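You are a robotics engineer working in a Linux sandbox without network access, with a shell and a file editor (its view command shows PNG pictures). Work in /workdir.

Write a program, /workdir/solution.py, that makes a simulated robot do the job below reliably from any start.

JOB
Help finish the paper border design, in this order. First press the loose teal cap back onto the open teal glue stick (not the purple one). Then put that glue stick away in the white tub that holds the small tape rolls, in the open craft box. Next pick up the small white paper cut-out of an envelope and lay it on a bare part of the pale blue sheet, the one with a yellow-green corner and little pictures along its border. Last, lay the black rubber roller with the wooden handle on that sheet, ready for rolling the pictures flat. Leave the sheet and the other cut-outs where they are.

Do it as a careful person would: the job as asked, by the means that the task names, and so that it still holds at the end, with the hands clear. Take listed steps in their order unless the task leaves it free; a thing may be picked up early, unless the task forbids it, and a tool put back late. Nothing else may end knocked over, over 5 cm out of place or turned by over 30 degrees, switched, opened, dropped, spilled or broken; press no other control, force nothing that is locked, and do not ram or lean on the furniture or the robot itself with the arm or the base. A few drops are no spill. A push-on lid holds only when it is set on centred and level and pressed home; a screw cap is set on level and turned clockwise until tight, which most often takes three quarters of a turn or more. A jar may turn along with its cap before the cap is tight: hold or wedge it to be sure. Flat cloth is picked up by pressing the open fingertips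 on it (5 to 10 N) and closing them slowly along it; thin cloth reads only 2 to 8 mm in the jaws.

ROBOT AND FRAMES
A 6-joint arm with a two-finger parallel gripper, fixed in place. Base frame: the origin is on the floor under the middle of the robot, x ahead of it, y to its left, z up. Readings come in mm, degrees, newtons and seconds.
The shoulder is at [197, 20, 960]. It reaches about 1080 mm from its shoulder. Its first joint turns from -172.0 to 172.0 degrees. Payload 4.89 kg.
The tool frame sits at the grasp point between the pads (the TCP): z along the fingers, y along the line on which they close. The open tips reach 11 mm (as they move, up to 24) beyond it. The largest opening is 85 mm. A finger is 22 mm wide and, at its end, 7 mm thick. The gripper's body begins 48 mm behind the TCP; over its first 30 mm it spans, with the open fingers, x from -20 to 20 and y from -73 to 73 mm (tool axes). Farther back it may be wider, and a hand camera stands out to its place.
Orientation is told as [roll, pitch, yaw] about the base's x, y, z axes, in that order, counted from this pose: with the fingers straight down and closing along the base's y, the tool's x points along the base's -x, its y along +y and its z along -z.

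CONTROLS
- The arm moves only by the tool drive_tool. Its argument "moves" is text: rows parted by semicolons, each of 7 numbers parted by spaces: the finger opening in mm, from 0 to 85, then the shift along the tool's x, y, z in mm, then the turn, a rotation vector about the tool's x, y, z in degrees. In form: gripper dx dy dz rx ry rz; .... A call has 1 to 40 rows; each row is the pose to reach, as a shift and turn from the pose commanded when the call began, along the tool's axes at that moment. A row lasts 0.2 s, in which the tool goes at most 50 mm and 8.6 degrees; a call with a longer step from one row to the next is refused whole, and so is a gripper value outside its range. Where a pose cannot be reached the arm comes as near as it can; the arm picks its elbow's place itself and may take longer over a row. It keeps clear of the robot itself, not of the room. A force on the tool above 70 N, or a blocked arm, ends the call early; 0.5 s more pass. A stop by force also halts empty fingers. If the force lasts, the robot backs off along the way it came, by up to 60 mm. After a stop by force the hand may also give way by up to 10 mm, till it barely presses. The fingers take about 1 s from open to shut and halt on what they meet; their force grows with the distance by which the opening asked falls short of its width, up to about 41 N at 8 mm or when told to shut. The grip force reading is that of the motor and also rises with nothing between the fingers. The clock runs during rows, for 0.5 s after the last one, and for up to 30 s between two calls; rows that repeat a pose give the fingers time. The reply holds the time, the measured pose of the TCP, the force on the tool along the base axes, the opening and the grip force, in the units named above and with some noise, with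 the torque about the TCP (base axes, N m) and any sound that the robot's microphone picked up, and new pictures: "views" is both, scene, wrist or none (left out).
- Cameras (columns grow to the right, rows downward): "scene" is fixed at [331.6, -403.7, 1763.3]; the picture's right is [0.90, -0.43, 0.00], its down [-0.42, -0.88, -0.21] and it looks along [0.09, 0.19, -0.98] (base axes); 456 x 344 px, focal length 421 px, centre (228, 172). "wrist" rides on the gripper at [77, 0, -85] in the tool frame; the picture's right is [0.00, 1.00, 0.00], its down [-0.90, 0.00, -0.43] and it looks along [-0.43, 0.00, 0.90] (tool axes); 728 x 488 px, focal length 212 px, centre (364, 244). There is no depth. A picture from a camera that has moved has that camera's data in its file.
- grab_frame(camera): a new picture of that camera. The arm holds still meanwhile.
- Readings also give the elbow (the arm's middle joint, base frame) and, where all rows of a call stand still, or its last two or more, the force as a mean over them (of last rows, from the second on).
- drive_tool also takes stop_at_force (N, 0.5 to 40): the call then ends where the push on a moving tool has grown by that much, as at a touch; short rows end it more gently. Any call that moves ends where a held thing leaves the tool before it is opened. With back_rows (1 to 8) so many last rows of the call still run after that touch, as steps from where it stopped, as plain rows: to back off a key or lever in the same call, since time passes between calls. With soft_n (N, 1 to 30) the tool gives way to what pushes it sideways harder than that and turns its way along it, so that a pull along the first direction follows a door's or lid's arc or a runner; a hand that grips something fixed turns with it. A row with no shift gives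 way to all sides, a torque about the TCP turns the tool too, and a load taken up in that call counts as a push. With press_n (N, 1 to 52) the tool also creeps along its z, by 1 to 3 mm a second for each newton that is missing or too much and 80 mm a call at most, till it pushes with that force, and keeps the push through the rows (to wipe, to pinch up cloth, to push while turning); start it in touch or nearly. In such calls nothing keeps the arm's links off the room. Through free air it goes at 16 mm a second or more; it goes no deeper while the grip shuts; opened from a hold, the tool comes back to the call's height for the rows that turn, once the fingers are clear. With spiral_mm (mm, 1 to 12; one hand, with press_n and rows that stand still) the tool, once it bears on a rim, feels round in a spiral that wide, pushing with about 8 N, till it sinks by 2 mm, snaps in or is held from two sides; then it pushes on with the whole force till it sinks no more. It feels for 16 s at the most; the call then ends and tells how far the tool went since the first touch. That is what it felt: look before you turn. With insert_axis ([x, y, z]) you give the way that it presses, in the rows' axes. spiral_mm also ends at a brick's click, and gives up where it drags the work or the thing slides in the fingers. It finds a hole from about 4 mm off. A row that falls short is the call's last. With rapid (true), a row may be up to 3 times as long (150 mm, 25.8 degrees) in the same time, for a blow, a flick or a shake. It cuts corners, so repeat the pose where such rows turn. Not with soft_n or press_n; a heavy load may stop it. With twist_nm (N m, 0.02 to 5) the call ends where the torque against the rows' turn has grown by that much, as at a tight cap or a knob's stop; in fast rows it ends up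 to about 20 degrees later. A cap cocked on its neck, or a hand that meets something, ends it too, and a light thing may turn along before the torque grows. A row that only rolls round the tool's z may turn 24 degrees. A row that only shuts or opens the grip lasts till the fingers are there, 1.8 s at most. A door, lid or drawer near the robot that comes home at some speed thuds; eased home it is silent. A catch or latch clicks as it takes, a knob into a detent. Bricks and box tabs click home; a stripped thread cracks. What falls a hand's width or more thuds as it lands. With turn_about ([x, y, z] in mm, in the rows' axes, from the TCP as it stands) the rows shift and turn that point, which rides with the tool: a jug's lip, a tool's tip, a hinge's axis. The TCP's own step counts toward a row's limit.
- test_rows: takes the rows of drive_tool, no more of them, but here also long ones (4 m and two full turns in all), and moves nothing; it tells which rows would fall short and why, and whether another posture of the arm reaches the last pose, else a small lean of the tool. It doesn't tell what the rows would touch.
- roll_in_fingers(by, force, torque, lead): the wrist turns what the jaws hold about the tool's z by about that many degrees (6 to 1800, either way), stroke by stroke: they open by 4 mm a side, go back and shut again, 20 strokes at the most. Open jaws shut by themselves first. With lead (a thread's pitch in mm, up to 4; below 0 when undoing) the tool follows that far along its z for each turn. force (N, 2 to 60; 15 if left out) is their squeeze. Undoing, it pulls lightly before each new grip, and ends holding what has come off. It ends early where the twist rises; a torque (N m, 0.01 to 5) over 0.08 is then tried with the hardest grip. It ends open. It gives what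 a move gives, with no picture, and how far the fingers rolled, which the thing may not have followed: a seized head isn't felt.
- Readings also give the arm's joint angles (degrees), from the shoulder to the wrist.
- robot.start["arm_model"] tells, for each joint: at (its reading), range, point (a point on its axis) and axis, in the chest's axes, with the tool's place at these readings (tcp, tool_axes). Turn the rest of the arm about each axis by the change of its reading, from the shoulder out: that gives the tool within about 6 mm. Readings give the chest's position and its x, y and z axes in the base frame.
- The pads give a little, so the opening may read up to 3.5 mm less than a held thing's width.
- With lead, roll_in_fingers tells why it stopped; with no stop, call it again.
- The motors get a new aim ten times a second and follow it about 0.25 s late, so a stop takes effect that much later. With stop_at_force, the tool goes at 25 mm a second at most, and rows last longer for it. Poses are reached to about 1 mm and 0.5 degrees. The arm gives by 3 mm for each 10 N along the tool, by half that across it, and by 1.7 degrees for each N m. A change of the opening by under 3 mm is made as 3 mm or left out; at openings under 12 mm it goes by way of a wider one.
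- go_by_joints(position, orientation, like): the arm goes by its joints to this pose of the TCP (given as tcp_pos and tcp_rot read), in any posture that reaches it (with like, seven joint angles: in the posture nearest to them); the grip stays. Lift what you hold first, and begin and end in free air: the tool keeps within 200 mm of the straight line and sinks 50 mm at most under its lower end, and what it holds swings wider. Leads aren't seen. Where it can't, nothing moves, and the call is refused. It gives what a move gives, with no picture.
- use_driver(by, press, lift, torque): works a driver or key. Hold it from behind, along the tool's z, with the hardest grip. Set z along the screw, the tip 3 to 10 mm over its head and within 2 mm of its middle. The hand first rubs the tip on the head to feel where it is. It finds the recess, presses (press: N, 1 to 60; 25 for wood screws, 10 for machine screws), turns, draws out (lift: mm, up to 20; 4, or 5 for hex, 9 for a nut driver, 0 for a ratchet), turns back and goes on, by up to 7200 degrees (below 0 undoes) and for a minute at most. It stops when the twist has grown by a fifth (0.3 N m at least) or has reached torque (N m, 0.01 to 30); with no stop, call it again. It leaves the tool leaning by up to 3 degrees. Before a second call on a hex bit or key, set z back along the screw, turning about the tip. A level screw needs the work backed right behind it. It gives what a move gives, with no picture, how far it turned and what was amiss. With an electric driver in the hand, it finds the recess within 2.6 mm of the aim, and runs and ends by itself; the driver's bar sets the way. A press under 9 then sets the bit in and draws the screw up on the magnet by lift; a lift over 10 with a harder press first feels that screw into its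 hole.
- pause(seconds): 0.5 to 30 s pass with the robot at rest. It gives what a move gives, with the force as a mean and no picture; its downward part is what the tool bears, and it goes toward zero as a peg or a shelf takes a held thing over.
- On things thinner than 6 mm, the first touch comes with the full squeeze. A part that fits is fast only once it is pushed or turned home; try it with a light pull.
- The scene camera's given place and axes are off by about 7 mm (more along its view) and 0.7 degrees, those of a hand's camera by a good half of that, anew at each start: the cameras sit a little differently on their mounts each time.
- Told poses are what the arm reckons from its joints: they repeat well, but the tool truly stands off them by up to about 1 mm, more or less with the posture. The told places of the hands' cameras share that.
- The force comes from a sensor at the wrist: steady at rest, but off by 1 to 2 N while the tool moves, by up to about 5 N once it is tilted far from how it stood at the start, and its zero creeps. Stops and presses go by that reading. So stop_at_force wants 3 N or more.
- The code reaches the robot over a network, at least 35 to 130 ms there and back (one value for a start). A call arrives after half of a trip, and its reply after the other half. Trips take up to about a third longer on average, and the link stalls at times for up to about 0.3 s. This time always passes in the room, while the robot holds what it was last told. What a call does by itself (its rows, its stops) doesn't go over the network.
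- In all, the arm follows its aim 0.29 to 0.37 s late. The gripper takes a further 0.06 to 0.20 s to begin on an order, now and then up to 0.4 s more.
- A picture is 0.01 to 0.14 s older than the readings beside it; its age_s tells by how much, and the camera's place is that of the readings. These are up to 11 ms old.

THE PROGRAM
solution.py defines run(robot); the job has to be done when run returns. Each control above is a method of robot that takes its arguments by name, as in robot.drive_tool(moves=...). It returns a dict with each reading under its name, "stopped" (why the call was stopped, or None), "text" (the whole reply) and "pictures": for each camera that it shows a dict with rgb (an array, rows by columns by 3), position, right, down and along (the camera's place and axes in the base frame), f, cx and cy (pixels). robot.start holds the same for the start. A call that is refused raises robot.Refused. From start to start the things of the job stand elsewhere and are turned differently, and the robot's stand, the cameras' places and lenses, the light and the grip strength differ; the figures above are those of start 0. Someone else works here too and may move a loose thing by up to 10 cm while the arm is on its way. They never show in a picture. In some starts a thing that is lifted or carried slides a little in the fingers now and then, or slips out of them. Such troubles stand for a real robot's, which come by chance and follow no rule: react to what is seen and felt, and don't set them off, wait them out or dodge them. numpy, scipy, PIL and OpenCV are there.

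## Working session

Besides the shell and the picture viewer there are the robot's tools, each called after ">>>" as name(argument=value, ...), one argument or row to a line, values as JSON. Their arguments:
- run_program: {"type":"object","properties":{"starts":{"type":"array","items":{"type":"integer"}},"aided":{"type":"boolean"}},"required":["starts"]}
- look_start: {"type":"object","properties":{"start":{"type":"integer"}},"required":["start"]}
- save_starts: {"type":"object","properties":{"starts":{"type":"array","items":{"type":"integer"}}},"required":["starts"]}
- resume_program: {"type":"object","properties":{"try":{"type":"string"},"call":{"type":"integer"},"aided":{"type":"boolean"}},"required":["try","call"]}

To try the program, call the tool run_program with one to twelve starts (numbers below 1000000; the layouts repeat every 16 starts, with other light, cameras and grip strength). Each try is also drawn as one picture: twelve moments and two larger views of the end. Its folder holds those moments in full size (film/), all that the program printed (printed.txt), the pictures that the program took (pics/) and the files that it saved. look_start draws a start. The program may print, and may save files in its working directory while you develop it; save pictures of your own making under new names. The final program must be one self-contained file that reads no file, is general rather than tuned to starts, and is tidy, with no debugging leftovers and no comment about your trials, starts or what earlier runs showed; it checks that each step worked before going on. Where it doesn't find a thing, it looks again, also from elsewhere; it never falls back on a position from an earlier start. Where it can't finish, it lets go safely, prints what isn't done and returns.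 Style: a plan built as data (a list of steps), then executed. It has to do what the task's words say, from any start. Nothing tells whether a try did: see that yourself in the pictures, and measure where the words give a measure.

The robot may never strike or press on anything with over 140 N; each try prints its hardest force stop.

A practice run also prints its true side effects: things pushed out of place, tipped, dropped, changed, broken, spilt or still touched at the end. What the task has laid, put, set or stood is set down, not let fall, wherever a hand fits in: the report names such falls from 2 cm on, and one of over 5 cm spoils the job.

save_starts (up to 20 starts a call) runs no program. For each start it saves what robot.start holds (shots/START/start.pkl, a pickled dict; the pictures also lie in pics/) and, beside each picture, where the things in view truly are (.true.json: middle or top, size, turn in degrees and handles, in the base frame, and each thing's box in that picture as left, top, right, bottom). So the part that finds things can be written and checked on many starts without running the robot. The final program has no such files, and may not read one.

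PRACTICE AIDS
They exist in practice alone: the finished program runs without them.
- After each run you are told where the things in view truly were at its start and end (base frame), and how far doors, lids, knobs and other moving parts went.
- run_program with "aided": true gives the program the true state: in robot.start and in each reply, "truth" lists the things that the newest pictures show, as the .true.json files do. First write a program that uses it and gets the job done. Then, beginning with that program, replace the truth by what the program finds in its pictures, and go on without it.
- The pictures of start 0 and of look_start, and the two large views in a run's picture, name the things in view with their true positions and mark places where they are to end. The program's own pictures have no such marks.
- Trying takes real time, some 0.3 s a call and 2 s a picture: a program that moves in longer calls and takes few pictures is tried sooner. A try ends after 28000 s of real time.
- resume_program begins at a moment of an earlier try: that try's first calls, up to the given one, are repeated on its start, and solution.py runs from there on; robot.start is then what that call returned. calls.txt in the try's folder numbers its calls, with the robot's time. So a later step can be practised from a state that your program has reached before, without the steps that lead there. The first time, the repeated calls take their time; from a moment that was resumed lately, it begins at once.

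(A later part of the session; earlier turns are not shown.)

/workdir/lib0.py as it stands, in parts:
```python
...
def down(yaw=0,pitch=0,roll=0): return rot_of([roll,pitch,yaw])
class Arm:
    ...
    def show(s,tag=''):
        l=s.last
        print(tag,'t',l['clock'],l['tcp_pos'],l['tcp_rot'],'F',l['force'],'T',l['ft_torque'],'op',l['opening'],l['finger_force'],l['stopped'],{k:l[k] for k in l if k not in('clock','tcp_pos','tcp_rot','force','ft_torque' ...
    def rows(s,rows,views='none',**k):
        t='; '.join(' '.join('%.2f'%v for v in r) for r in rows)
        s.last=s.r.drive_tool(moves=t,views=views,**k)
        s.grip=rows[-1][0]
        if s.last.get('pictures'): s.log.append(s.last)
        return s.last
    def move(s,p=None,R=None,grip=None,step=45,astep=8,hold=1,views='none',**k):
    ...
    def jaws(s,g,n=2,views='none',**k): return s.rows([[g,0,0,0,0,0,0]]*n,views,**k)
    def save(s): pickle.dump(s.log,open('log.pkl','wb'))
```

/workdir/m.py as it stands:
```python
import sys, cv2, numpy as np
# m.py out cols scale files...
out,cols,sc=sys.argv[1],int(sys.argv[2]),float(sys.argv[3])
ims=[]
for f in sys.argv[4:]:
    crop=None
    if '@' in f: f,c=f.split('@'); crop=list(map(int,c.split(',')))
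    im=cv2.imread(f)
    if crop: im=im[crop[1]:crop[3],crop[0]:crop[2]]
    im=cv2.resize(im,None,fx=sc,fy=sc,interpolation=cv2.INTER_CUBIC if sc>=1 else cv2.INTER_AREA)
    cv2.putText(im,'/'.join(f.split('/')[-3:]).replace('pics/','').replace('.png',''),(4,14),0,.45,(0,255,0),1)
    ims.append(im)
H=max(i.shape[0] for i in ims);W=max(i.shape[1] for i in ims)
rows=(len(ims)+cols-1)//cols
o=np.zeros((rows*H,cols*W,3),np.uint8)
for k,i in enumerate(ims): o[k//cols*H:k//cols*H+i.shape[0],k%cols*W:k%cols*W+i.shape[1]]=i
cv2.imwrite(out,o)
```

View /workdir/v/a.png

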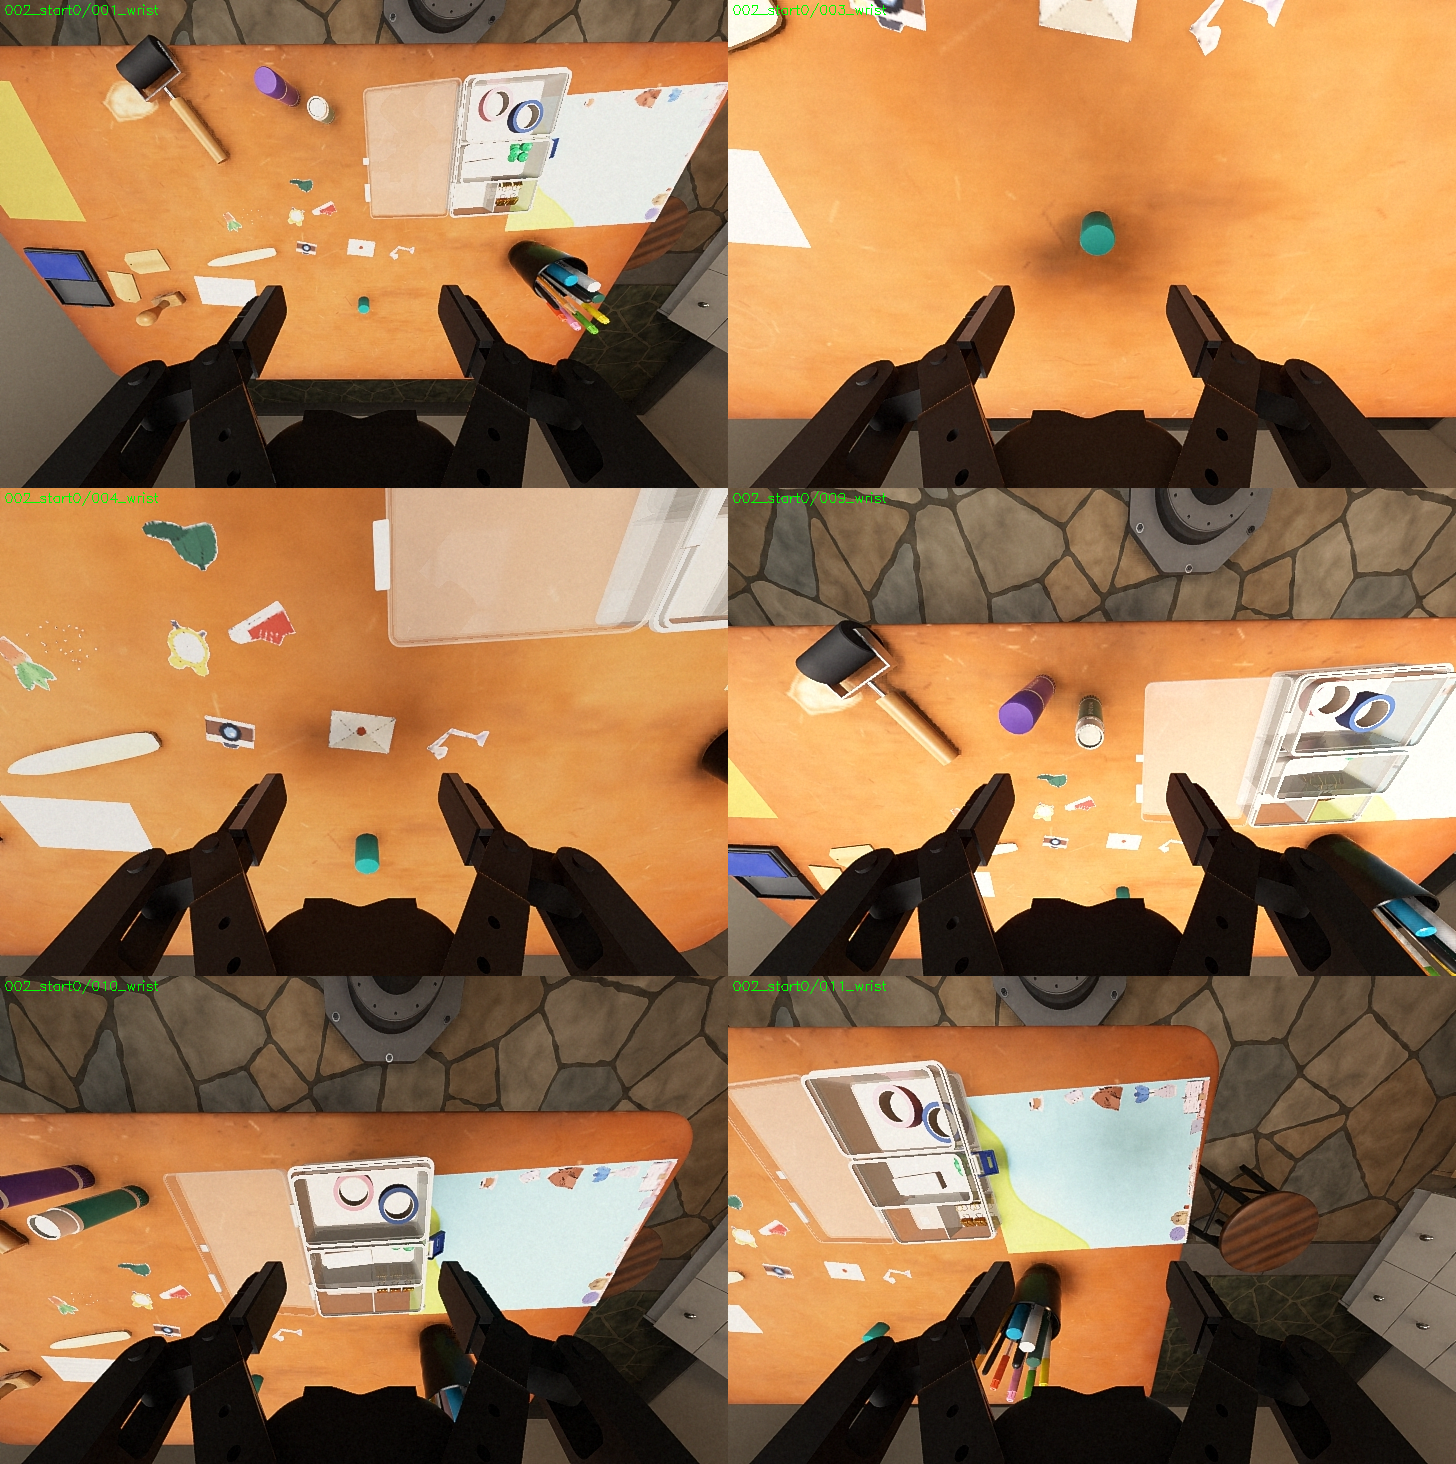

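View /workdir/v/b.png

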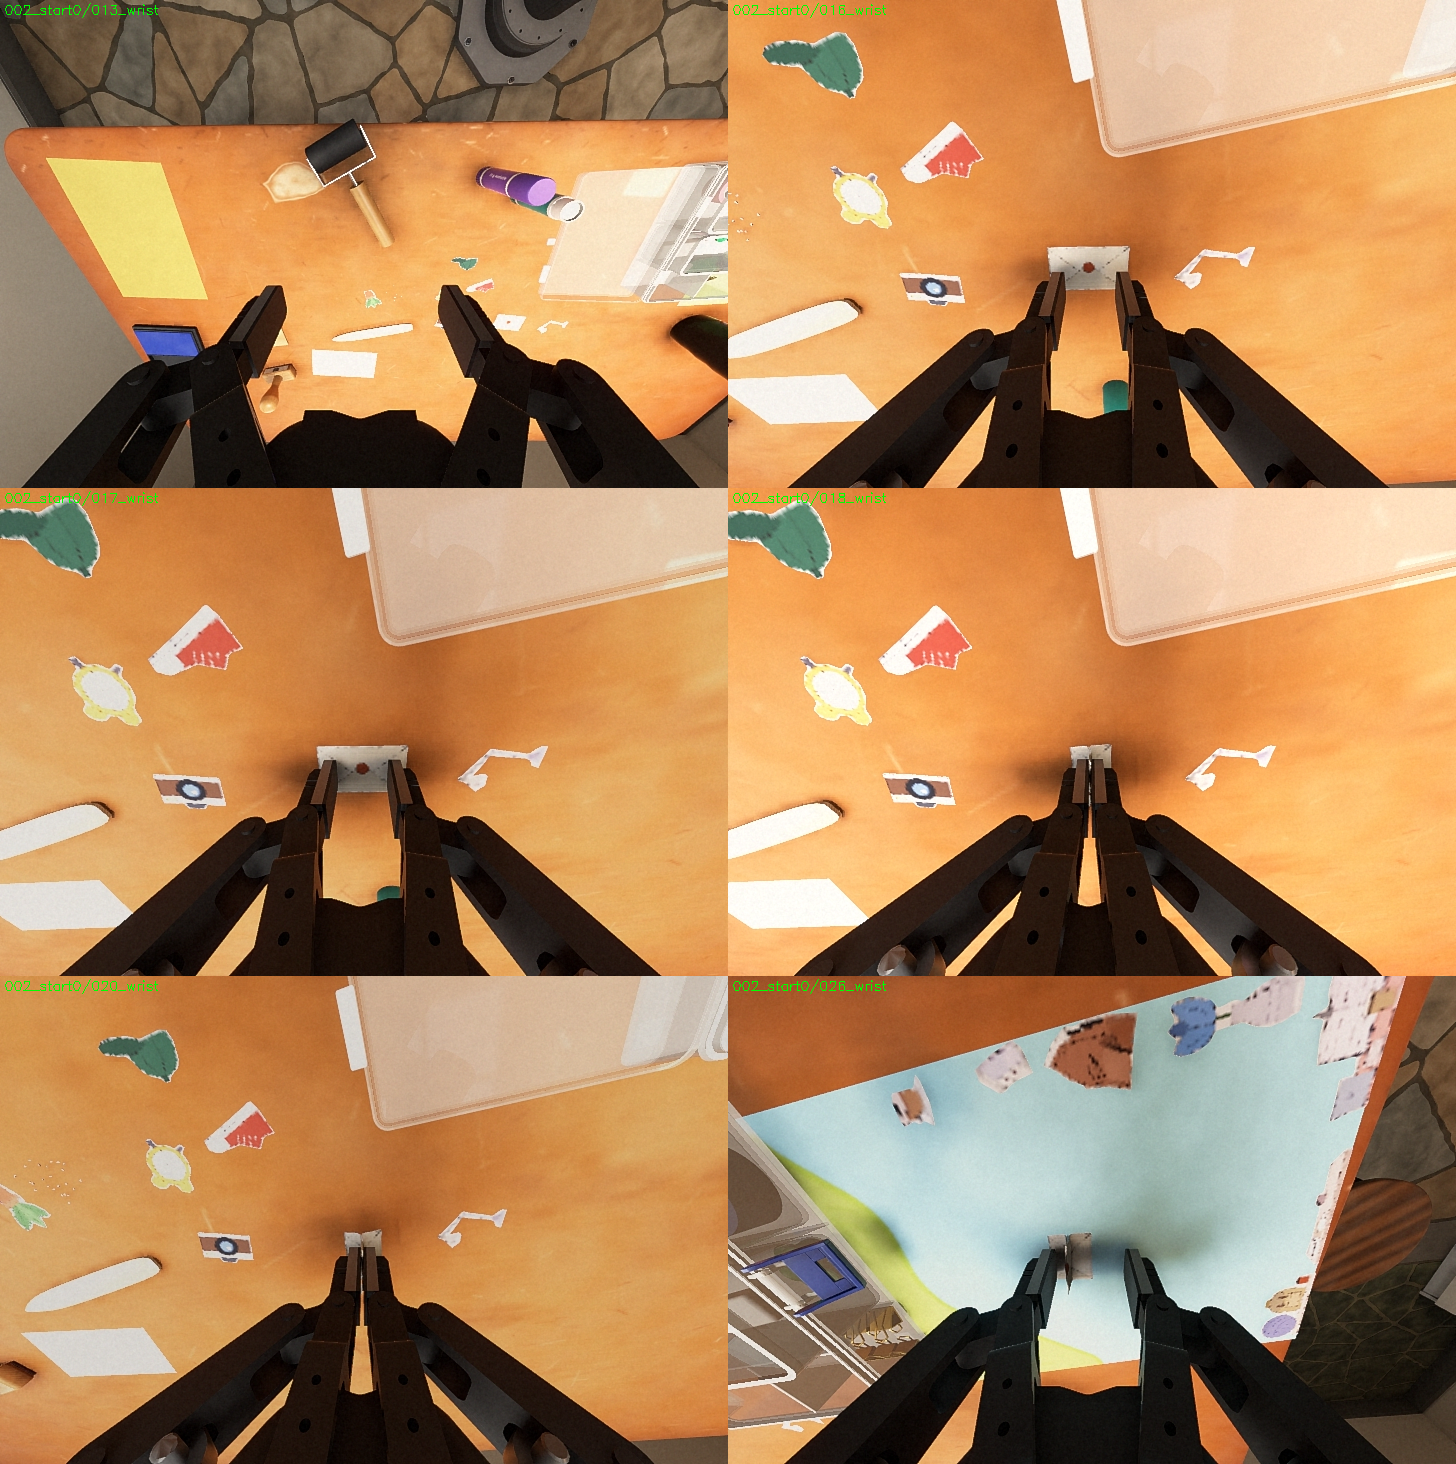

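```bash
cd /workdir; cat >> lib0.py <<'E'
def tr(a,*names):
    t=a.last['truth']; t=t['things'] if isinstance(t,dict) else t
    for x in t:
        if any(x['name']==n for n in names): print('   TRUTH',{k:v for k,v in x.items() if k not in('box','corners')})
E
sed -i "s/if k not in('clock',/if not k.startswith(('joints allow','stopped in')) and k not in('clock',/; s/l\['stopped'\],{/(l['stopped'] or '')[:60],{/" lib0.py
cat > exp2.py <<'E'
E_='envelope cut-out'
def run(robot):
    a=Arm(robot)
    a.move([715,-304,900],down(-8),grip=36)
    a.move([715,-304,782],down(-8),views='wrist');a.show();tr(a,E_)
    for lo in (30,24,14):
        a.move([715,-304,755],down(-8),step=3,stop_at_force=4);a.show('touch')
        a.rows([[g,0,0,0,0,0,0] for g in np.arange(36,lo-.1,-3)]+[[lo,0,0,0,0,0,0]],press_n=5,views='wrist');a.show('pinch %d'%lo);tr(a,E_)
        a.move(a.p+[0,0,15],step=3,views='wrist');a.show('lift');tr(a,E_)
        a.jaws(36,5,views='wrist');a.show('open');tr(a,E_)
    a.save()
E
cat lib0.py exp2.py > solution.py
```

```text
(no output)
```

>>> run_program(
  starts=[0],
  aided=true,
)

```text
start 0: the program ran to its end; ended at 34 s after 14 calls; force stops 0; side effects: none; picture: runs/003_start0/film.png
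truly, at the start (base frame, mm): glue stick middle [485.0, -355.0, 796.0], turned -90.0 degrees; tape tub middle [483.0, -97.0, 777.0], turned -86.0 degrees; envelope cut-out middle [715.0, -304.0, 750.0], its own corners [[702.0, -277.0, 750.0], [695.0, -328.0, 751.0], [728.0, -333.0, 751.0], [735.0, -281.0, 750.0]], 100% lying open; border sheet middle [563.0, 106.0, 750.0], its own corners [[446.0, 238.0, 750.0], [464.0, -41.0, 750.0], [680.0, -26.0, 750.0], [662.0, 252.0, 750.0]], 100% lying open; rubber roller middle [485.0, -561.0, 762.0], turned -152.0 degrees; glue stick cap middle [462.0, -405.0, 832.0], turned -90.0 degrees; glue stick middle [462.0, -405.0, 796.0], turned -90.0 degrees; roller drum middle [426.0, -592.0, 766.0], turned to 2.9 degrees (shut 0.0, open 360.0); glue stick paste middle [485.0, -355.0, 797.0], slid to -0.0 (shut 0.0, open 48.0); glue stick wheel middle [485.0, -355.0, 756.0], turned to -0.0 degrees (shut 0.0, open 2880.0)
truly, at the end (base frame, mm): glue stick middle [485.0, -355.0, 796.0], turned -90.0 degrees; tape tub middle [483.0, -97.0, 777.0], turned -86.0 degrees; envelope cut-out middle [715.0, -303.0, 757.0], its own corners [[700.0, -287.0, 750.0], [696.0, -316.0, 750.0], [730.0, -321.0, 751.0], [734.0, -292.0, 750.0]], 64% lying open; border sheet middle [563.0, 106.0, 750.0], its own corners [[446.0, 238.0, 750.0], [464.0, -41.0, 750.0], [680.0, -26.0, 750.0], [662.0, 252.0, 750.0]], 100% lying open; rubber roller middle [485.0, -561.0, 762.0], turned -152.0 degrees; lamp cut-out middle [724.0, -224.0, 750.0], its own corners [[714.0, -197.0, 750.0], [711.0, -229.0, 750.0], [742.0, -236.0, 750.0], [729.0, -200.0, 750.0]], 100% lying open; shoe cut-out middle [635.0, -371.0, 750.0], its own corners [[620.0,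 -358.0, 750.0], [637.0, -395.0, 751.0], [647.0, -361.0, 750.0], [639.0, -349.0, 750.0]], 100% lying open; camera cut-out middle [716.0, -415.0, 750.0], its own corners [[708.0, -393.0, 750.0], [699.0, -430.0, 751.0], [721.0, -436.0, 751.0], [730.0, -399.0, 750.0]], 100% lying open; glue stick cap middle [850.0, -300.0, 764.0], turned -90.0 degrees; clock cut-out middle [649.0, -427.0, 750.0], its own corners [[638.0, -410.0, 750.0], [631.0, -431.0, 751.0], [659.0, -442.0, 751.0], [665.0, -417.0, 750.0]], 100% lying open; cap cut-out middle [591.0, -406.0, 750.0], its own corners [[582.0, -389.0, 750.0], [584.0, -429.0, 751.0], [604.0, -402.0, 750.0], [598.0, -391.0, 750.0]], 100% lying open; box lid middle [548.0, -228.0, 769.0], turned to 188.0 degrees (shut 0.0, open 188.0); glue stick paste middle [485.0, -355.0, 797.0], slid to -0.0 (shut 0.0, open 48.0); paper burnisher middle [735.0, -550.0, 753.0], turned -78.0 degrees; eraser middle [562.0, -115.0, 763.0], turned -82.0 degrees; plant cut-out middle [661.0, -550.0, 750.0], its own corners [[640.0, -551.0, 750.0], [644.0, -562.0, 750.0], [677.0, -558.0, 751.0], [669.0, -533.0, 750.0]], 100% lying open
truly, parts that move: roller drum turns from 0 (shut) to 360 (open) degrees: 2.9 at the start, 2.9 to 2.9 on the way, 2.9 at the end; glue stick paste slides from 0 (shut) to 48 (open) mm: -0 at the start, -0 to -0 on the way, -0 at the end; glue stick wheel turns from 0 (shut) to 2880 (open) degrees: -0 at the start, -0 to -0 on the way, -0 at the end; box lid turns from 0 (shut) to 188 (open) degrees: 188 at the start, 188 to 188 on the way, 188 at the end
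0, 750.0], [735.0, -281.0, 750.0]], 'lies_open': 1.0}
touch t 14.3 [714.8, -304.8, 773.6] [0.0, -0.2, -8.0] F [0.3, 0.7, 0.5] T [-0.08, 0.06, 0.01] op 36.0 0.5 stopped in row 7: the force on the tool changed by as much a {}
pinch 24 t 16.8 [715.5, -304.3, 774.3] [0.0, -0.1, -8.0] F [-0.6, 0.8, 5.4] T [0.02, 0.06, -0.01] op 24.4 1.3  {'mean force': [0.22, 0.35, 5.11]}
   TRUTH {'name': 'envelope cut-out', 'centre': [715.0, -302.0, 755.0], 'top_z': 764.0, 'own_corners': [[702.0, -282.0, 750.0], [696.0, -320.0, 750.0], [730.0, -325.0, 750.0], [735.0, -286.0, 750.0]], 'lies_open': 0.82}
lift t 18.7 [714.9, -304.0, 786.7] [0.0, -0.1, -7.9] F [0.0, -0.1, -0.8] T [0.0, 0.0, 0.0] op 24.0 0.0  {}
   TRUTH {'name': 'envelope cut-out', 'centre': [715.0, -303.0, 755.0], 'top_z': 763.0, 'own_corners': [[701.0, -280.0, 750.0], [695.0, -323.0, 751.0], [729.0, -328.0, 750.0], [735.0, -284.0, 750.0]], 'lies_open': 0.92}
open t 20.8 [714.9, -304.0, 786.7] [0.0, -0.1, -7.9] F [0.1, 0.0, -0.7] T [0.0, 0.01, 0.0] op 36.0 0.1  {'mean force': [0.01, 0.08, -0.81]}
   TRUTH {'name': 'envelope cut-out', 'centre': [715.0, -303.0, 755.0], 'top_z': 763.0, 'own_corners': [[701.0, -280.0, 750.0], [695.0, -323.0, 751.0], [729.0, -328.0, 750.0], [735.0, -284.0, 750.0]], 'lies_open': 0.92}
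touch t 22.7 [714.9, -303.7, 773.6] [0.1, -0.1, -7.9] F [0.2, 0.0, 0.7] T [0.01, 0.03, 0.0] op 36.0 0.0 stopped in row 7: the force on the tool changed by as much a {}
pinch 14 t 30.2 [715.5, -304.3, 774.8] [0.2, 0.2, -7.9] F [-0.5, 0.3, 4.3] T [-0.02, -0.01, 0.0] op 14.4 0.1  {'mean force': [-0.29, 0.35, 5.06]}
   TRUTH {'name': 'envelope cut-out', 'centre': [715.0, -303.0, 757.0], 'top_z': 770.0, 'own_corners': [[700.0, -291.0, 750.0], [697.0, -312.0, 750.0], [731.0, -317.0, 750.0], [733.0, -295.0, 750.0]], 'lies_open': 0.49}
lift t 32.3 [715.2, -304.1, 788.0] [0.2, 0.2, -7.9] F [0.7, 0.1, -0.4] T [-0.03, 0.1, -0.01] op 14.4 0.1  {}
   TRUTH {'name': 'envelope cut-out', 'centre': [715.0, -303.0, 757.0], 'top_z': 769.0, 'own_corners': [[700.0, -287.0, 750.0], [696.0, -316.0, 750.0], [730.0, -321.0, 751.0], [734.0, -292.0, 750.0]], 'lies_open': 0.64}
open t 34.4 [715.2, -304.1, 788.0] [0.2, 0.2, -7.9] F [0.8, 0.0, -0.7] T [0.0, 0.1, -0.01] op 36.4 0.1  {'mean force': [0.73, 0.05, -0.61]}
   TRUTH {'name': 'envelope cut-out', 'centre': [715.0, -303.0, 757.0], 'top_z': 769.0, 'own_corners': [[700.0, -287.0, 750.0], [696.0, -316.0, 750.0], [730.0, -321.0, 751.0], [734.0, -292.0, 750.0]], 'lies_open': 0.64}
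```

```bash
cd /workdir; cut -c1-260 runs/003_start0/printed.txt | head -9; ls runs/003_start0/pics | grep png | tr '\n' ' '; P=runs/003_start0/pics; python3 m.py v/a.png 4 2.5 $(ls $P/*_wrist.png | tail -n +2 | sed 's/$/@290,210,440,340/')
```

```text
 t 4.8 [715.3, -304.2, 782.1] [0.0, 0.0, -8.0] F [0.1, 0.3, -0.4] T [-0.04, 0.02, 0.01] op 36.8 0.0  {}
   TRUTH {'name': 'envelope cut-out', 'centre': [715.0, -304.0, 750.0], 'top_z': 751.0, 'own_corners': [[702.0, -277.0, 750.0], [695.0, -328.0, 751.0], [728.0, -333.0, 751.0], [735.0, -281.0, 750.0]], 'lies_open': 1.0}
touch t 6.5 [715.5, -304.4, 773.4] [0.0, 0.0, -8.0] F [0.1, 0.2, 0.4] T [-0.01, 0.0, 0.0] op 36.8 0.0 stopped in row 5: the force on the tool changed by as much a {}
pinch 30 t 8.3 [715.5, -304.1, 774.3] [0.0, -0.2, -8.0] F [-0.7, 0.8, 6.1] T [0.05, 0.11, 0.0] op 30.4 1.1  {'mean force': [-0.19, 0.61, 5.38]}
   TRUTH {'name': 'envelope cut-out', 'centre': [715.0, -304.0, 753.0], 'top_z': 760.0, 'own_corners': [[702.0, -280.0, 750.0], [695.0, -325.0, 750.0], [729.0, -330.0, 750.0], [735.0, -284.0, 750.0]], 'lies_open': 0.99}
lift t 10.2 [715.2, -303.9, 786.5] [0.0, -0.2, -8.0] F [0.0, 0.5, -0.6] T [-0.07, 0.0, 0.0] op 30.0 0.0  {}
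   TRUTH {'name': 'envelope cut-out', 'centre': [715.0, -303.0, 752.0], 'top_z': 757.0, 'own_corners': [[702.0, -276.0, 750.0], [695.0, -325.0, 750.0], [728.0, -330.0, 750.0], [735.0, -281.0, 750.0]], 'lies_open': 1.0}
open t 12.3 [715.2, -303.8, 786.5] [0.0, -0.2, -8.0] F [-0.1, 0.3, -0.7] T [-0.04, -0.01, -0.01] op 36.0 0.0  {'mean force': [-0.03, 0.41, -0.61]}
   TRUTH {'name': 'envelope cut-out', 'centre': [715.0, -303.0, 752.0], 'top_z': 757.0, 'own_corners': [[702.0, -276.0, 750.0], [695.0, -325.0, 750.0], [728.0, -330.0, 750.0], [735.0, -281.0, 750.0]], 'lies_open': 1.0}
000_scene.png 000_wrist.png 002_wrist.png 005_wrist.png 006_wrist.png 007_wrist.png 010_wrist.png 011_wrist.png 013_wrist.png 015_wrist.png 017_wrist.png 018_wrist.png 
```

View /workdir/v/a.png

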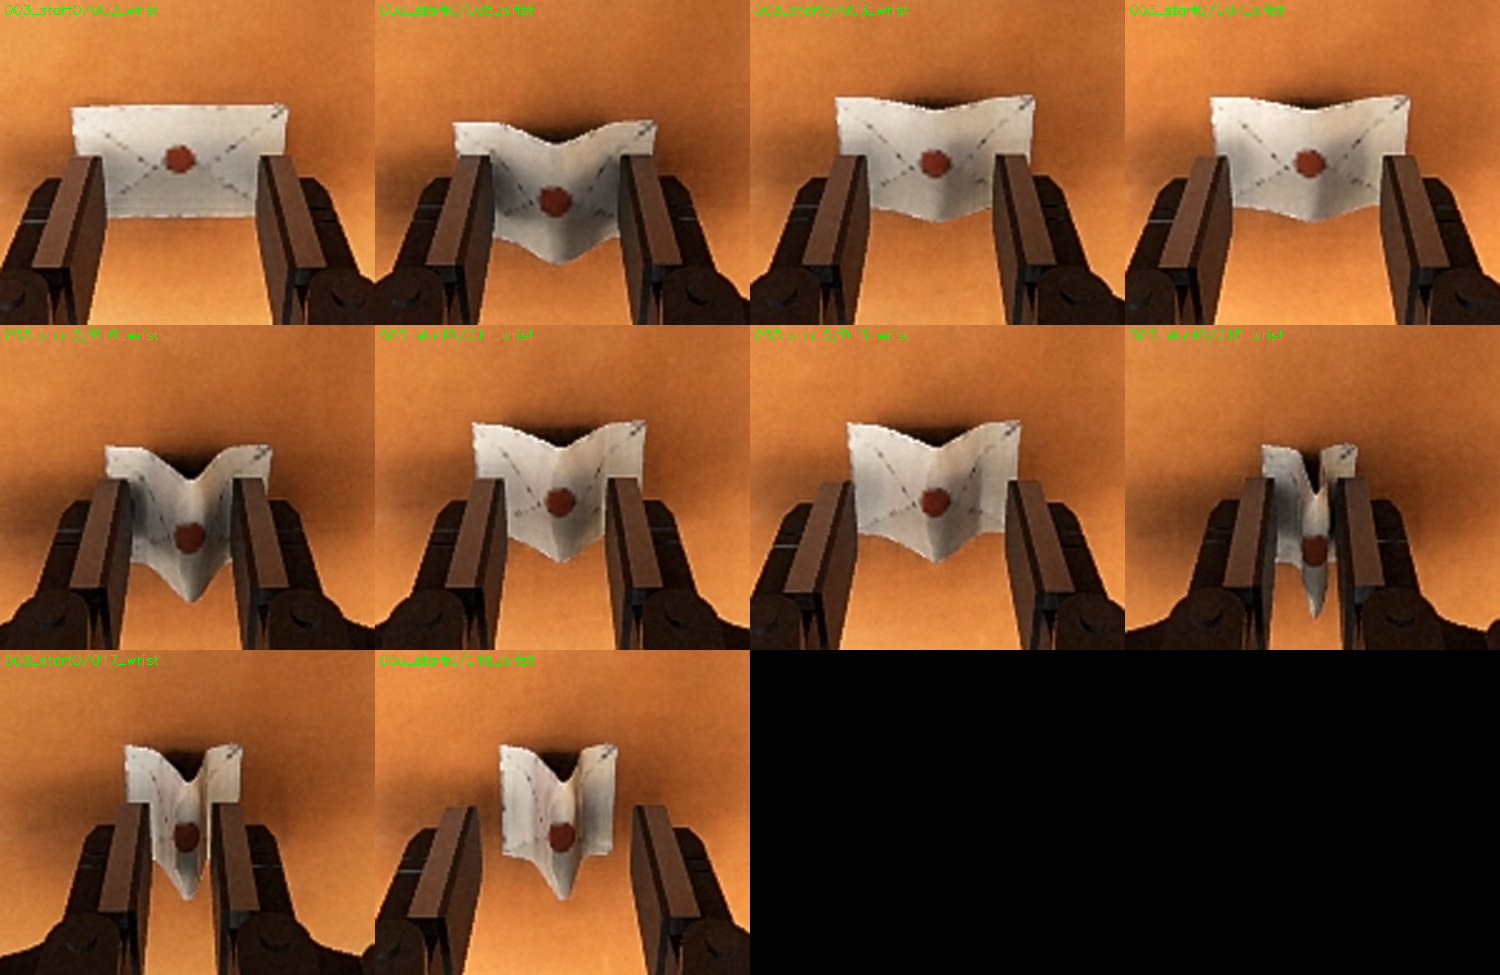

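```bash
cd /workdir; cat > exp3.py <<'E'
E_='envelope cut-out'
def run(robot):
    a=Arm(robot)
    a.move([715,-304,900],down(-8),grip=30)
    a.move([715,-304,782],down(-8))
    a.move([715,-304,755],down(-8),step=3,stop_at_force=4);a.show('touch')
    a.rows([[g,0,0,0,0,0,0] for g in (26,22,18,14,10,6,0,0)],press_n=5,views='wrist');a.show('pinch');tr(a,E_)
    a.move(a.p+[0,0,150]);
    a.move([580,120,930]);
    a.move([580,120,782]);a.show()
    a.move([580,120,760],step=3,stop_at_force=3);a.show()
    a.rows([[0,0,0,0,0,0,0]]*3,press_n=4,views='wrist');a.show('down');tr(a,E_,'border sheet')
    a.rows([[g,0,0,0,0,0,0] for g in (12,16,20,24,28,32,32)],press_n=4,views='wrist');a.show('spread');tr(a,E_,'border sheet')
    a.move(a.p+[0,0,15],step=5,views='wrist');a.show('lift');tr(a,E_,'border sheet')
    a.jaws(0)
    a.move([580,120,760],step=3,stop_at_force=6);a.show()
    a.rows([[0,0,0,0,0,0,0]]*3,press_n=8,views='wrist');a.show('down');tr(a,E_,'border sheet')
    a.move(a.p+[0,0,15],step=5);a.jaws(50,views='wrist');a.show('lift');tr(a,E_,'border sheet')
    a.save()
E
cat lib0.py exp3.py > solution.py
```

```text
(no output)
```

>>> run_program(
  starts=[0],
  aided=true,
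)

```text
start 0: the program ran to its end; ended at 34 s after 16 calls; force stops 0; side effects: none; picture: runs/004_start0/film.png
truly, at the start (base frame, mm): glue stick middle [485.0, -355.0, 796.0], turned -90.0 degrees; tape tub middle [483.0, -97.0, 777.0], turned -86.0 degrees; envelope cut-out middle [715.0, -304.0, 750.0], its own corners [[702.0, -277.0, 750.0], [695.0, -328.0, 751.0], [728.0, -333.0, 751.0], [735.0, -281.0, 750.0]], 100% lying open; border sheet middle [563.0, 106.0, 750.0], its own corners [[446.0, 238.0, 750.0], [464.0, -41.0, 750.0], [680.0, -26.0, 750.0], [662.0, 252.0, 750.0]], 100% lying open; rubber roller middle [485.0, -561.0, 762.0], turned -152.0 degrees; glue stick cap middle [462.0, -405.0, 832.0], turned -90.0 degrees; glue stick middle [462.0, -405.0, 796.0], turned -90.0 degrees; roller drum middle [426.0, -592.0, 766.0], turned to 2.9 degrees (shut 0.0, open 360.0); glue stick paste middle [485.0, -355.0, 797.0], slid to -0.0 (shut 0.0, open 48.0); glue stick wheel middle [485.0, -355.0, 756.0], turned to -0.0 degrees (shut 0.0, open 2880.0)
truly, at the end (base frame, mm): glue stick middle [485.0, -355.0, 796.0], turned -90.0 degrees; tape tub middle [483.0, -97.0, 777.0], turned -86.0 degrees; envelope cut-out middle [580.0, 119.0, 753.0], its own corners [[567.0, 142.0, 757.0], [562.0, 101.0, 758.0], [593.0, 96.0, 758.0], [600.0, 137.0, 757.0]], 86% lying open; border sheet middle [563.0, 106.0, 750.0], its own corners [[446.0, 238.0, 750.0], [465.0, -41.0, 750.0], [680.0, -26.0, 750.0], [661.0, 252.0, 750.0]], 100% lying open; rubber roller middle [485.0, -561.0, 762.0], turned -152.0 degrees; jacket cut-out middle [465.0, 125.0, 751.0], its own corners [[455.0, 143.0, 751.0], [459.0, 108.0, 750.0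], [477.0, 120.0, 750.0], [480.0, 139.0, 752.0]], 100% lying open; book cut-out middle [464.0, 86.0, 751.0], its own corners [[456.0, 93.0, 751.0], [463.0, 75.0, 750.0], [473.0, 83.0, 750.0], [467.0, 99.0, 751.0]], 100% lying open; desk cut-out middle [555.0, 240.0, 751.0], its own corners [[519.0, 242.0, 750.0], [526.0, 234.0, 751.0], [580.0, 237.0, 751.0], [589.0, 247.0, 750.0]], 100% lying open; backpack cut-out middle [628.0, 237.0, 751.0], its own corners [[596.0, 248.0, 750.0], [616.0, 221.0, 751.0], [651.0, 225.0, 751.0], [655.0, 252.0, 751.0]], 100% lying open; tulip vase cut-out middle [461.0, 176.0, 751.0], its own corners [[452.0, 197.0, 751.0], [454.0, 157.0, 750.0], [471.0, 160.0, 752.0], [465.0, 198.0, 750.0]], 100% lying open; coffee cup cut-out middle [472.0, 43.0, 751.0], its own corners [[461.0, 50.0, 751.0], [466.0, 36.0, 751.0], [479.0, 35.0, 751.0], [481.0, 49.0, 751.0]], 100% lying open; box latch middle [533.0, -13.0, 779.0], turned to 128.0 degrees (shut 0.0, open 128.0); laptop cut-out middle [473.0, 228.0, 751.0], its own corners [[449.0, 238.0, 750.0], [449.0, 213.0, 751.0], [505.0, 228.0, 750.0], [501.0, 242.0, 750.0]], 100% lying open; binder clip jaw middle [585.0, -37.0, 760.0], turned to -0.0 degrees (shut 0.0, open 35.0); binder clip middle [590.0, -37.0, 758.0], turned -177.0 degrees; paint marker middle [714.0, 35.0, 815.0], turned -56.0 degrees
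truly, parts that move: roller drum turns from 0 (shut) to 360 (open) degrees: 2.9 at the start, 2.9 to 2.9 on the way, 2.9 at the end; glue stick paste slides from 0 (shut) to 48 (open) mm: -0 at the start, -0 to -0 on the way, -0 at the end; glue stick wheel turns from 0 (shut) to 2880 (open) degrees: -0 at the start, -0 to -0 on the way, -0 at the end; box lid turns from 0 (shut) to 188 (open) degrees: 188 at the start, 188 to 188 on the way, 188 at the end; box latch turns from 0 (shut) to 128 (open) degrees: 128 at the start, 128 to 128 on the way, 128 at the end; binder clip jaw turns from 0 (shut) to 35 (open) degrees: -0 at the start, -0 to -0 on the way, -0 at the end
238.0, 750.0], [465.0, -41.0, 750.0], [680.0, -26.0, 750.0], [662.0, 252.0, 750.0]], 'lies_open': 1.0}
spread t 23.2 [579.9, 120.3, 774.4] [0.0, -0.1, -8.2] F [0.6, 0.6, 3.2] T [-0.08, 0.11, 0.0] op 32.4 0.1  {'mean force': [0.24, 0.51, 3.43]}
   TRUTH {'name': 'envelope cut-out', 'centre': [580.0, 121.0, 751.0], 'top_z': 758.0, 'own_corners': [[568.0, 145.0, 750.0], [562.0, 100.0, 750.0], [593.0, 95.0, 750.0], [600.0, 140.0, 751.0]], 'lies_open': 0.91}
   TRUTH {'name': 'border sheet', 'centre': [563.0, 106.0, 750.0], 'top_z': 750.0, 'own_corners': [[446.0, 238.0, 750.0], [465.0, -41.0, 750.0], [680.0, -26.0, 750.0], [661.0, 252.0, 750.0]], 'lies_open': 1.0}
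lift t 24.9 [579.6, 120.2, 787.3] [0.0, -0.1, -8.2] F [-0.3, 0.2, -0.2] T [-0.02, -0.05, -0.01] op 32.4 0.1  {}
   TRUTH {'name': 'envelope cut-out', 'centre': [580.0, 119.0, 753.0], 'top_z': 760.0, 'own_corners': [[568.0, 143.0, 752.0], [561.0, 100.0, 753.0], [593.0, 95.0, 753.0], [600.0, 138.0, 752.0]], 'lies_open': 0.88}
   TRUTH {'name': 'border sheet', 'centre': [563.0, 106.0, 750.0], 'top_z': 750.0, 'own_corners': [[446.0, 238.0, 750.0], [465.0, -41.0, 750.0], [680.0, -26.0, 750.0], [662.0, 252.0, 750.0]], 'lies_open': 1.0}
 t 28.7 [579.9, 120.3, 775.0] [0.0, -0.1, -8.2] F [0.3, 0.5, 0.3] T [-0.08, 0.03, -0.01] op 0.0 33.4 stopped in row 7: the force on the tool changed by as much a {}
down t 29.9 [580.0, 120.3, 774.8] [0.0, -0.1, -8.2] F [-1.6, 0.4, 8.2] T [-0.07, 0.03, -0.02] op 0.0 33.2  {'mean force': [-1.21, 0.62, 7.2]}
   TRUTH {'name': 'envelope cut-out', 'centre': [580.0, 119.0, 753.0], 'top_z': 759.0, 'own_corners': [[567.0, 141.0, 759.0], [562.0, 102.0, 759.0], [594.0, 97.0, 759.0], [600.0, 136.0, 759.0]], 'lies_open': 0.81}
   TRUTH {'name': 'border sheet', 'centre': [563.0, 106.0, 750.0], 'top_z': 750.0, 'own_corners': [[446.0, 238.0, 750.0], [465.0, -41.0, 750.0], [680.0, -26.0, 750.0], [661.0, 252.0, 750.0]], 'lies_open': 1.0}
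lift t 33.5 [579.6, 120.2, 786.0] [0.0, -0.1, -8.2] F [0.4, 0.4, -0.3] T [-0.05, 0.05, 0.0] op 50.0 0.0  {'mean force': [0.41, 0.36, -0.41]}
   TRUTH {'name': 'envelope cut-out', 'centre': [580.0, 119.0, 753.0], 'top_z': 758.0, 'own_corners': [[567.0, 142.0, 757.0], [562.0, 101.0, 758.0], [593.0, 96.0, 758.0], [600.0, 137.0, 757.0]], 'lies_open': 0.86}
   TRUTH {'name': 'border sheet', 'centre': [563.0, 106.0, 750.0], 'top_z': 750.0, 'own_corners': [[446.0, 238.0, 750.0], [465.0, -41.0, 750.0], [680.0, -26.0, 750.0], [661.0, 252.0, 750.0]], 'lies_open': 1.0}
```

```bash
cd /workdir; R=$(ls -d runs/*|tail -1); grep -v "border sheet" $R/printed.txt | cut -c1-230;  P=$R/pics; python3 m.py v/a.png 3 3 $(ls $P/*_wrist.png | tail -n +2 | sed 's/$/@290,210,440,340/')
```

```text
touch t 6.5 [714.9, -304.2, 774.3] [0.0, 0.1, -8.2] F [0.5, 0.2, 0.6] T [-0.01, 0.08, -0.01] op 30.4 0.0 stopped in row 5: the force on the tool changed by as much a {}
pinch t 11.8 [715.0, -304.1, 774.7] [-0.1, -0.2, -8.2] F [0.6, 0.0, 5.9] T [-0.04, 0.0, 0.0] op 1.6 40.9  {'mean force': [-0.05, 0.27, 5.15]}
   TRUTH {'name': 'envelope cut-out', 'centre': [715.0, -305.0, 753.0], 'top_z': 764.0, 'own_corners': [[701.0, -291.0, 750.0], [698.0, -315.0, 750.0], [729.0, -320.0, 751.0], [733.0, -295.0, 750.0]], 'lies_open': 0.51}
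 t 18.1 [579.4, 120.0, 782.5] [0.0, 0.0, -8.2] F [0.3, 0.3, -0.3] T [-0.04, 0.05, -0.01] op 1.6 41.2  {}
 t 19.6 [579.5, 120.2, 775.1] [0.0, 0.0, -8.2] F [0.4, 0.2, 0.3] T [-0.03, 0.04, 0.0] op 1.6 40.7 stopped in row 5: the force on the tool changed by as much a {}
down t 20.9 [579.6, 120.2, 774.7] [0.0, 0.0, -8.2] F [-0.9, 0.3, 5.2] T [-0.04, 0.05, 0.0] op 1.6 40.7  {'mean force': [-0.41, 0.33, 3.87]}
   TRUTH {'name': 'envelope cut-out', 'centre': [580.0, 120.0, 754.0], 'top_z': 764.0, 'own_corners': [[566.0, 133.0, 750.0], [563.0, 111.0, 750.0], [594.0, 106.0, 750.0], [598.0, 129.0, 751.0]], 'lies_open': 0.49}
spread t 23.2 [579.9, 120.3, 774.4] [0.0, -0.1, -8.2] F [0.6, 0.6, 3.2] T [-0.08, 0.11, 0.0] op 32.4 0.1  {'mean force': [0.24, 0.51, 3.43]}
   TRUTH {'name': 'envelope cut-out', 'centre': [580.0, 121.0, 751.0], 'top_z': 758.0, 'own_corners': [[568.0, 145.0, 750.0], [562.0, 100.0, 750.0], [593.0, 95.0, 750.0], [600.0, 140.0, 751.0]], 'lies_open': 0.91}
lift t 24.9 [579.6, 120.2, 787.3] [0.0, -0.1, -8.2] F [-0.3, 0.2, -0.2] T [-0.02, -0.05, -0.01] op 32.4 0.1  {}
   TRUTH {'name': 'envelope cut-out', 'centre': [580.0, 119.0, 753.0], 'top_z': 760.0, 'own_corners': [[568.0, 143.0, 752.0], [561.0, 100.0, 753.0], [593.0, 95.0, 753.0], [600.0, 138.0, 752.0]], 'lies_open': 0.88}
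 t 28.7 [579.9, 120.3, 775.0] [0.0, -0.1, -8.2] F [0.3, 0.5, 0.3] T [-0.08, 0.03, -0.01] op 0.0 33.4 stopped in row 7: the force on the tool changed by as much a {}
down t 29.9 [580.0, 120.3, 774.8] [0.0, -0.1, -8.2] F [-1.6, 0.4, 8.2] T [-0.07, 0.03, -0.02] op 0.0 33.2  {'mean force': [-1.21, 0.62, 7.2]}
   TRUTH {'name': 'envelope cut-out', 'centre': [580.0, 119.0, 753.0], 'top_z': 759.0, 'own_corners': [[567.0, 141.0, 759.0], [562.0, 102.0, 759.0], [594.0, 97.0, 759.0], [600.0, 136.0, 759.0]], 'lies_open': 0.81}
lift t 33.5 [579.6, 120.2, 786.0] [0.0, -0.1, -8.2] F [0.4, 0.4, -0.3] T [-0.05, 0.05, 0.0] op 50.0 0.0  {'mean force': [0.41, 0.36, -0.41]}
   TRUTH {'name': 'envelope cut-out', 'centre': [580.0, 119.0, 753.0], 'top_z': 758.0, 'own_corners': [[567.0, 142.0, 757.0], [562.0, 101.0, 758.0], [593.0, 96.0, 758.0], [600.0, 137.0, 757.0]], 'lies_open': 0.86}
```

View /workdir/v/a.png

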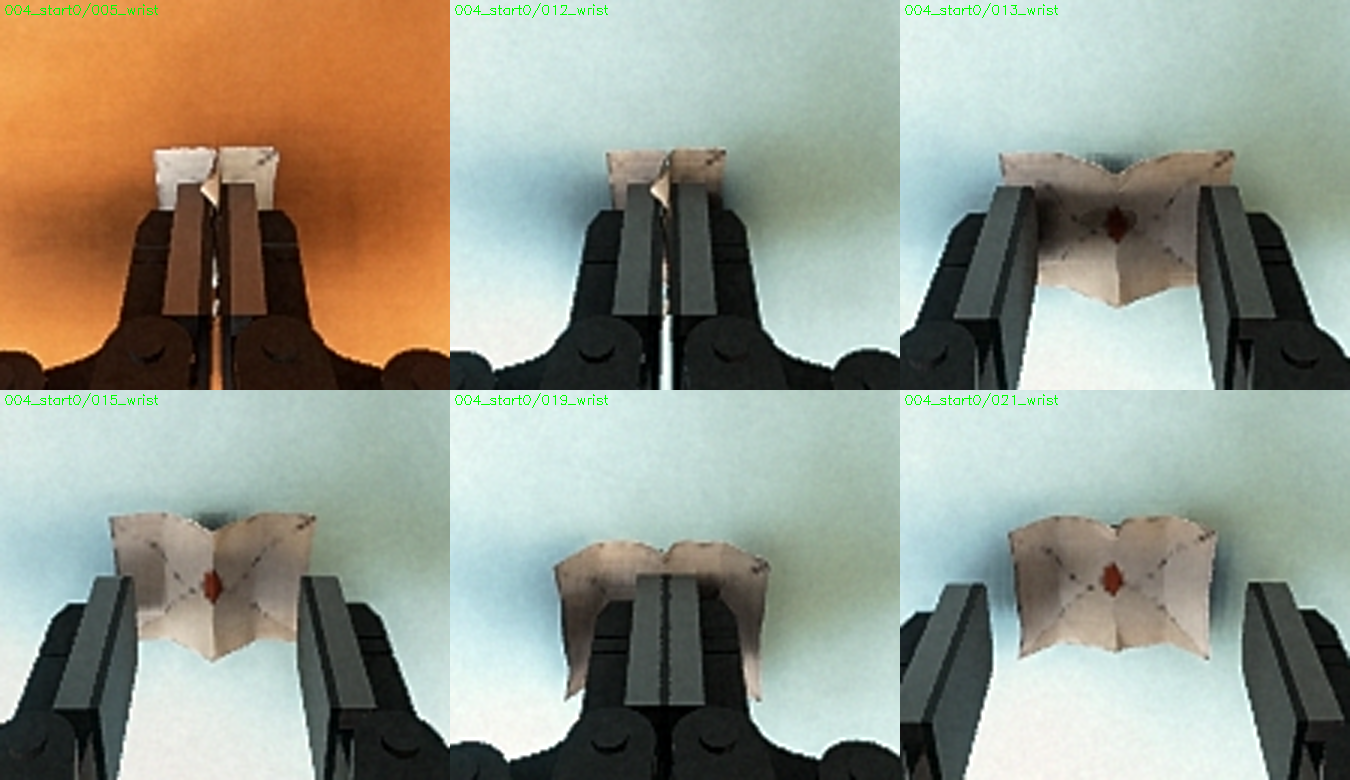

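```bash
cd /workdir; cat > vis.py <<'E'
import json, cv2, numpy as np
def load(f):
    p=json.load(open(f.replace('.png','.json'))); p={k:(np.array(v) if isinstance(v,list) else v) for k,v in p.items()}
    p['rgb']=cv2.imread(f)[...,::-1].copy(); return p
def proj(p,X):
    d=np.asarray(X,float)-p['position']; z=d@p['along']
    return np.stack([p['cx']+p['f']*(d@p['right'])/z,p['cy']+p['f']*(d@p['down'])/z],-1),z
def ortho(p,x0,x1,y0,y1,z=750,s=1.):
    X,Y=np.meshgrid(np.arange(x0,x1,s),np.arange(y0,y1,s),indexing='ij')
    uv,d=proj(p,np.stack([X,Y,np.full_like(X,z,dtype=float)],-1)); uv[d<=0]=-9
    uv=uv.astype(np.float32)-.5
    return cv2.remap(p['rgb'],uv[...,0],uv[...,1],cv2.INTER_CUBIC)
def grid(im,x0,y0,s,st=100):
    im=im[...,::-1].copy()
    for x in range(-2000,2000,st):
        r=int((x-x0)/s)
        if 0<=r<im.shape[0]: cv2.line(im,(0,r),(12,r),(255,255,0)); cv2.putText(im,str(x),(14,r+4),0,.4,(255,255,0))
        c=int((x-y0)/s)
        if 0<=c<im.shape[1]: cv2.line(im,(c,0),(c,12),(255,255,0)); cv2.putText(im,str(x),(c-14,24),0,.4,(255,255,0))
    return im
E
python3 -c "
from vis import *
a=grid(ortho(load('runs/002_start0/pics/001_wrist.png'),350,1250,-1250,350),350,-1250,1)
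b=grid(ortho(load('runs/002_start0/pics/011_wrist.png'),350,850,-450,350),350,-450,1)
c=grid(ortho(load('runs/002_start0/pics/004_wrist.png'),550,800,-550,-150,s=.5),550,-550,.5,50)
cv2.imwrite('v/a.png',np.vstack([a,np.hstack([b,c])]))"
```

```text
(no output)
```

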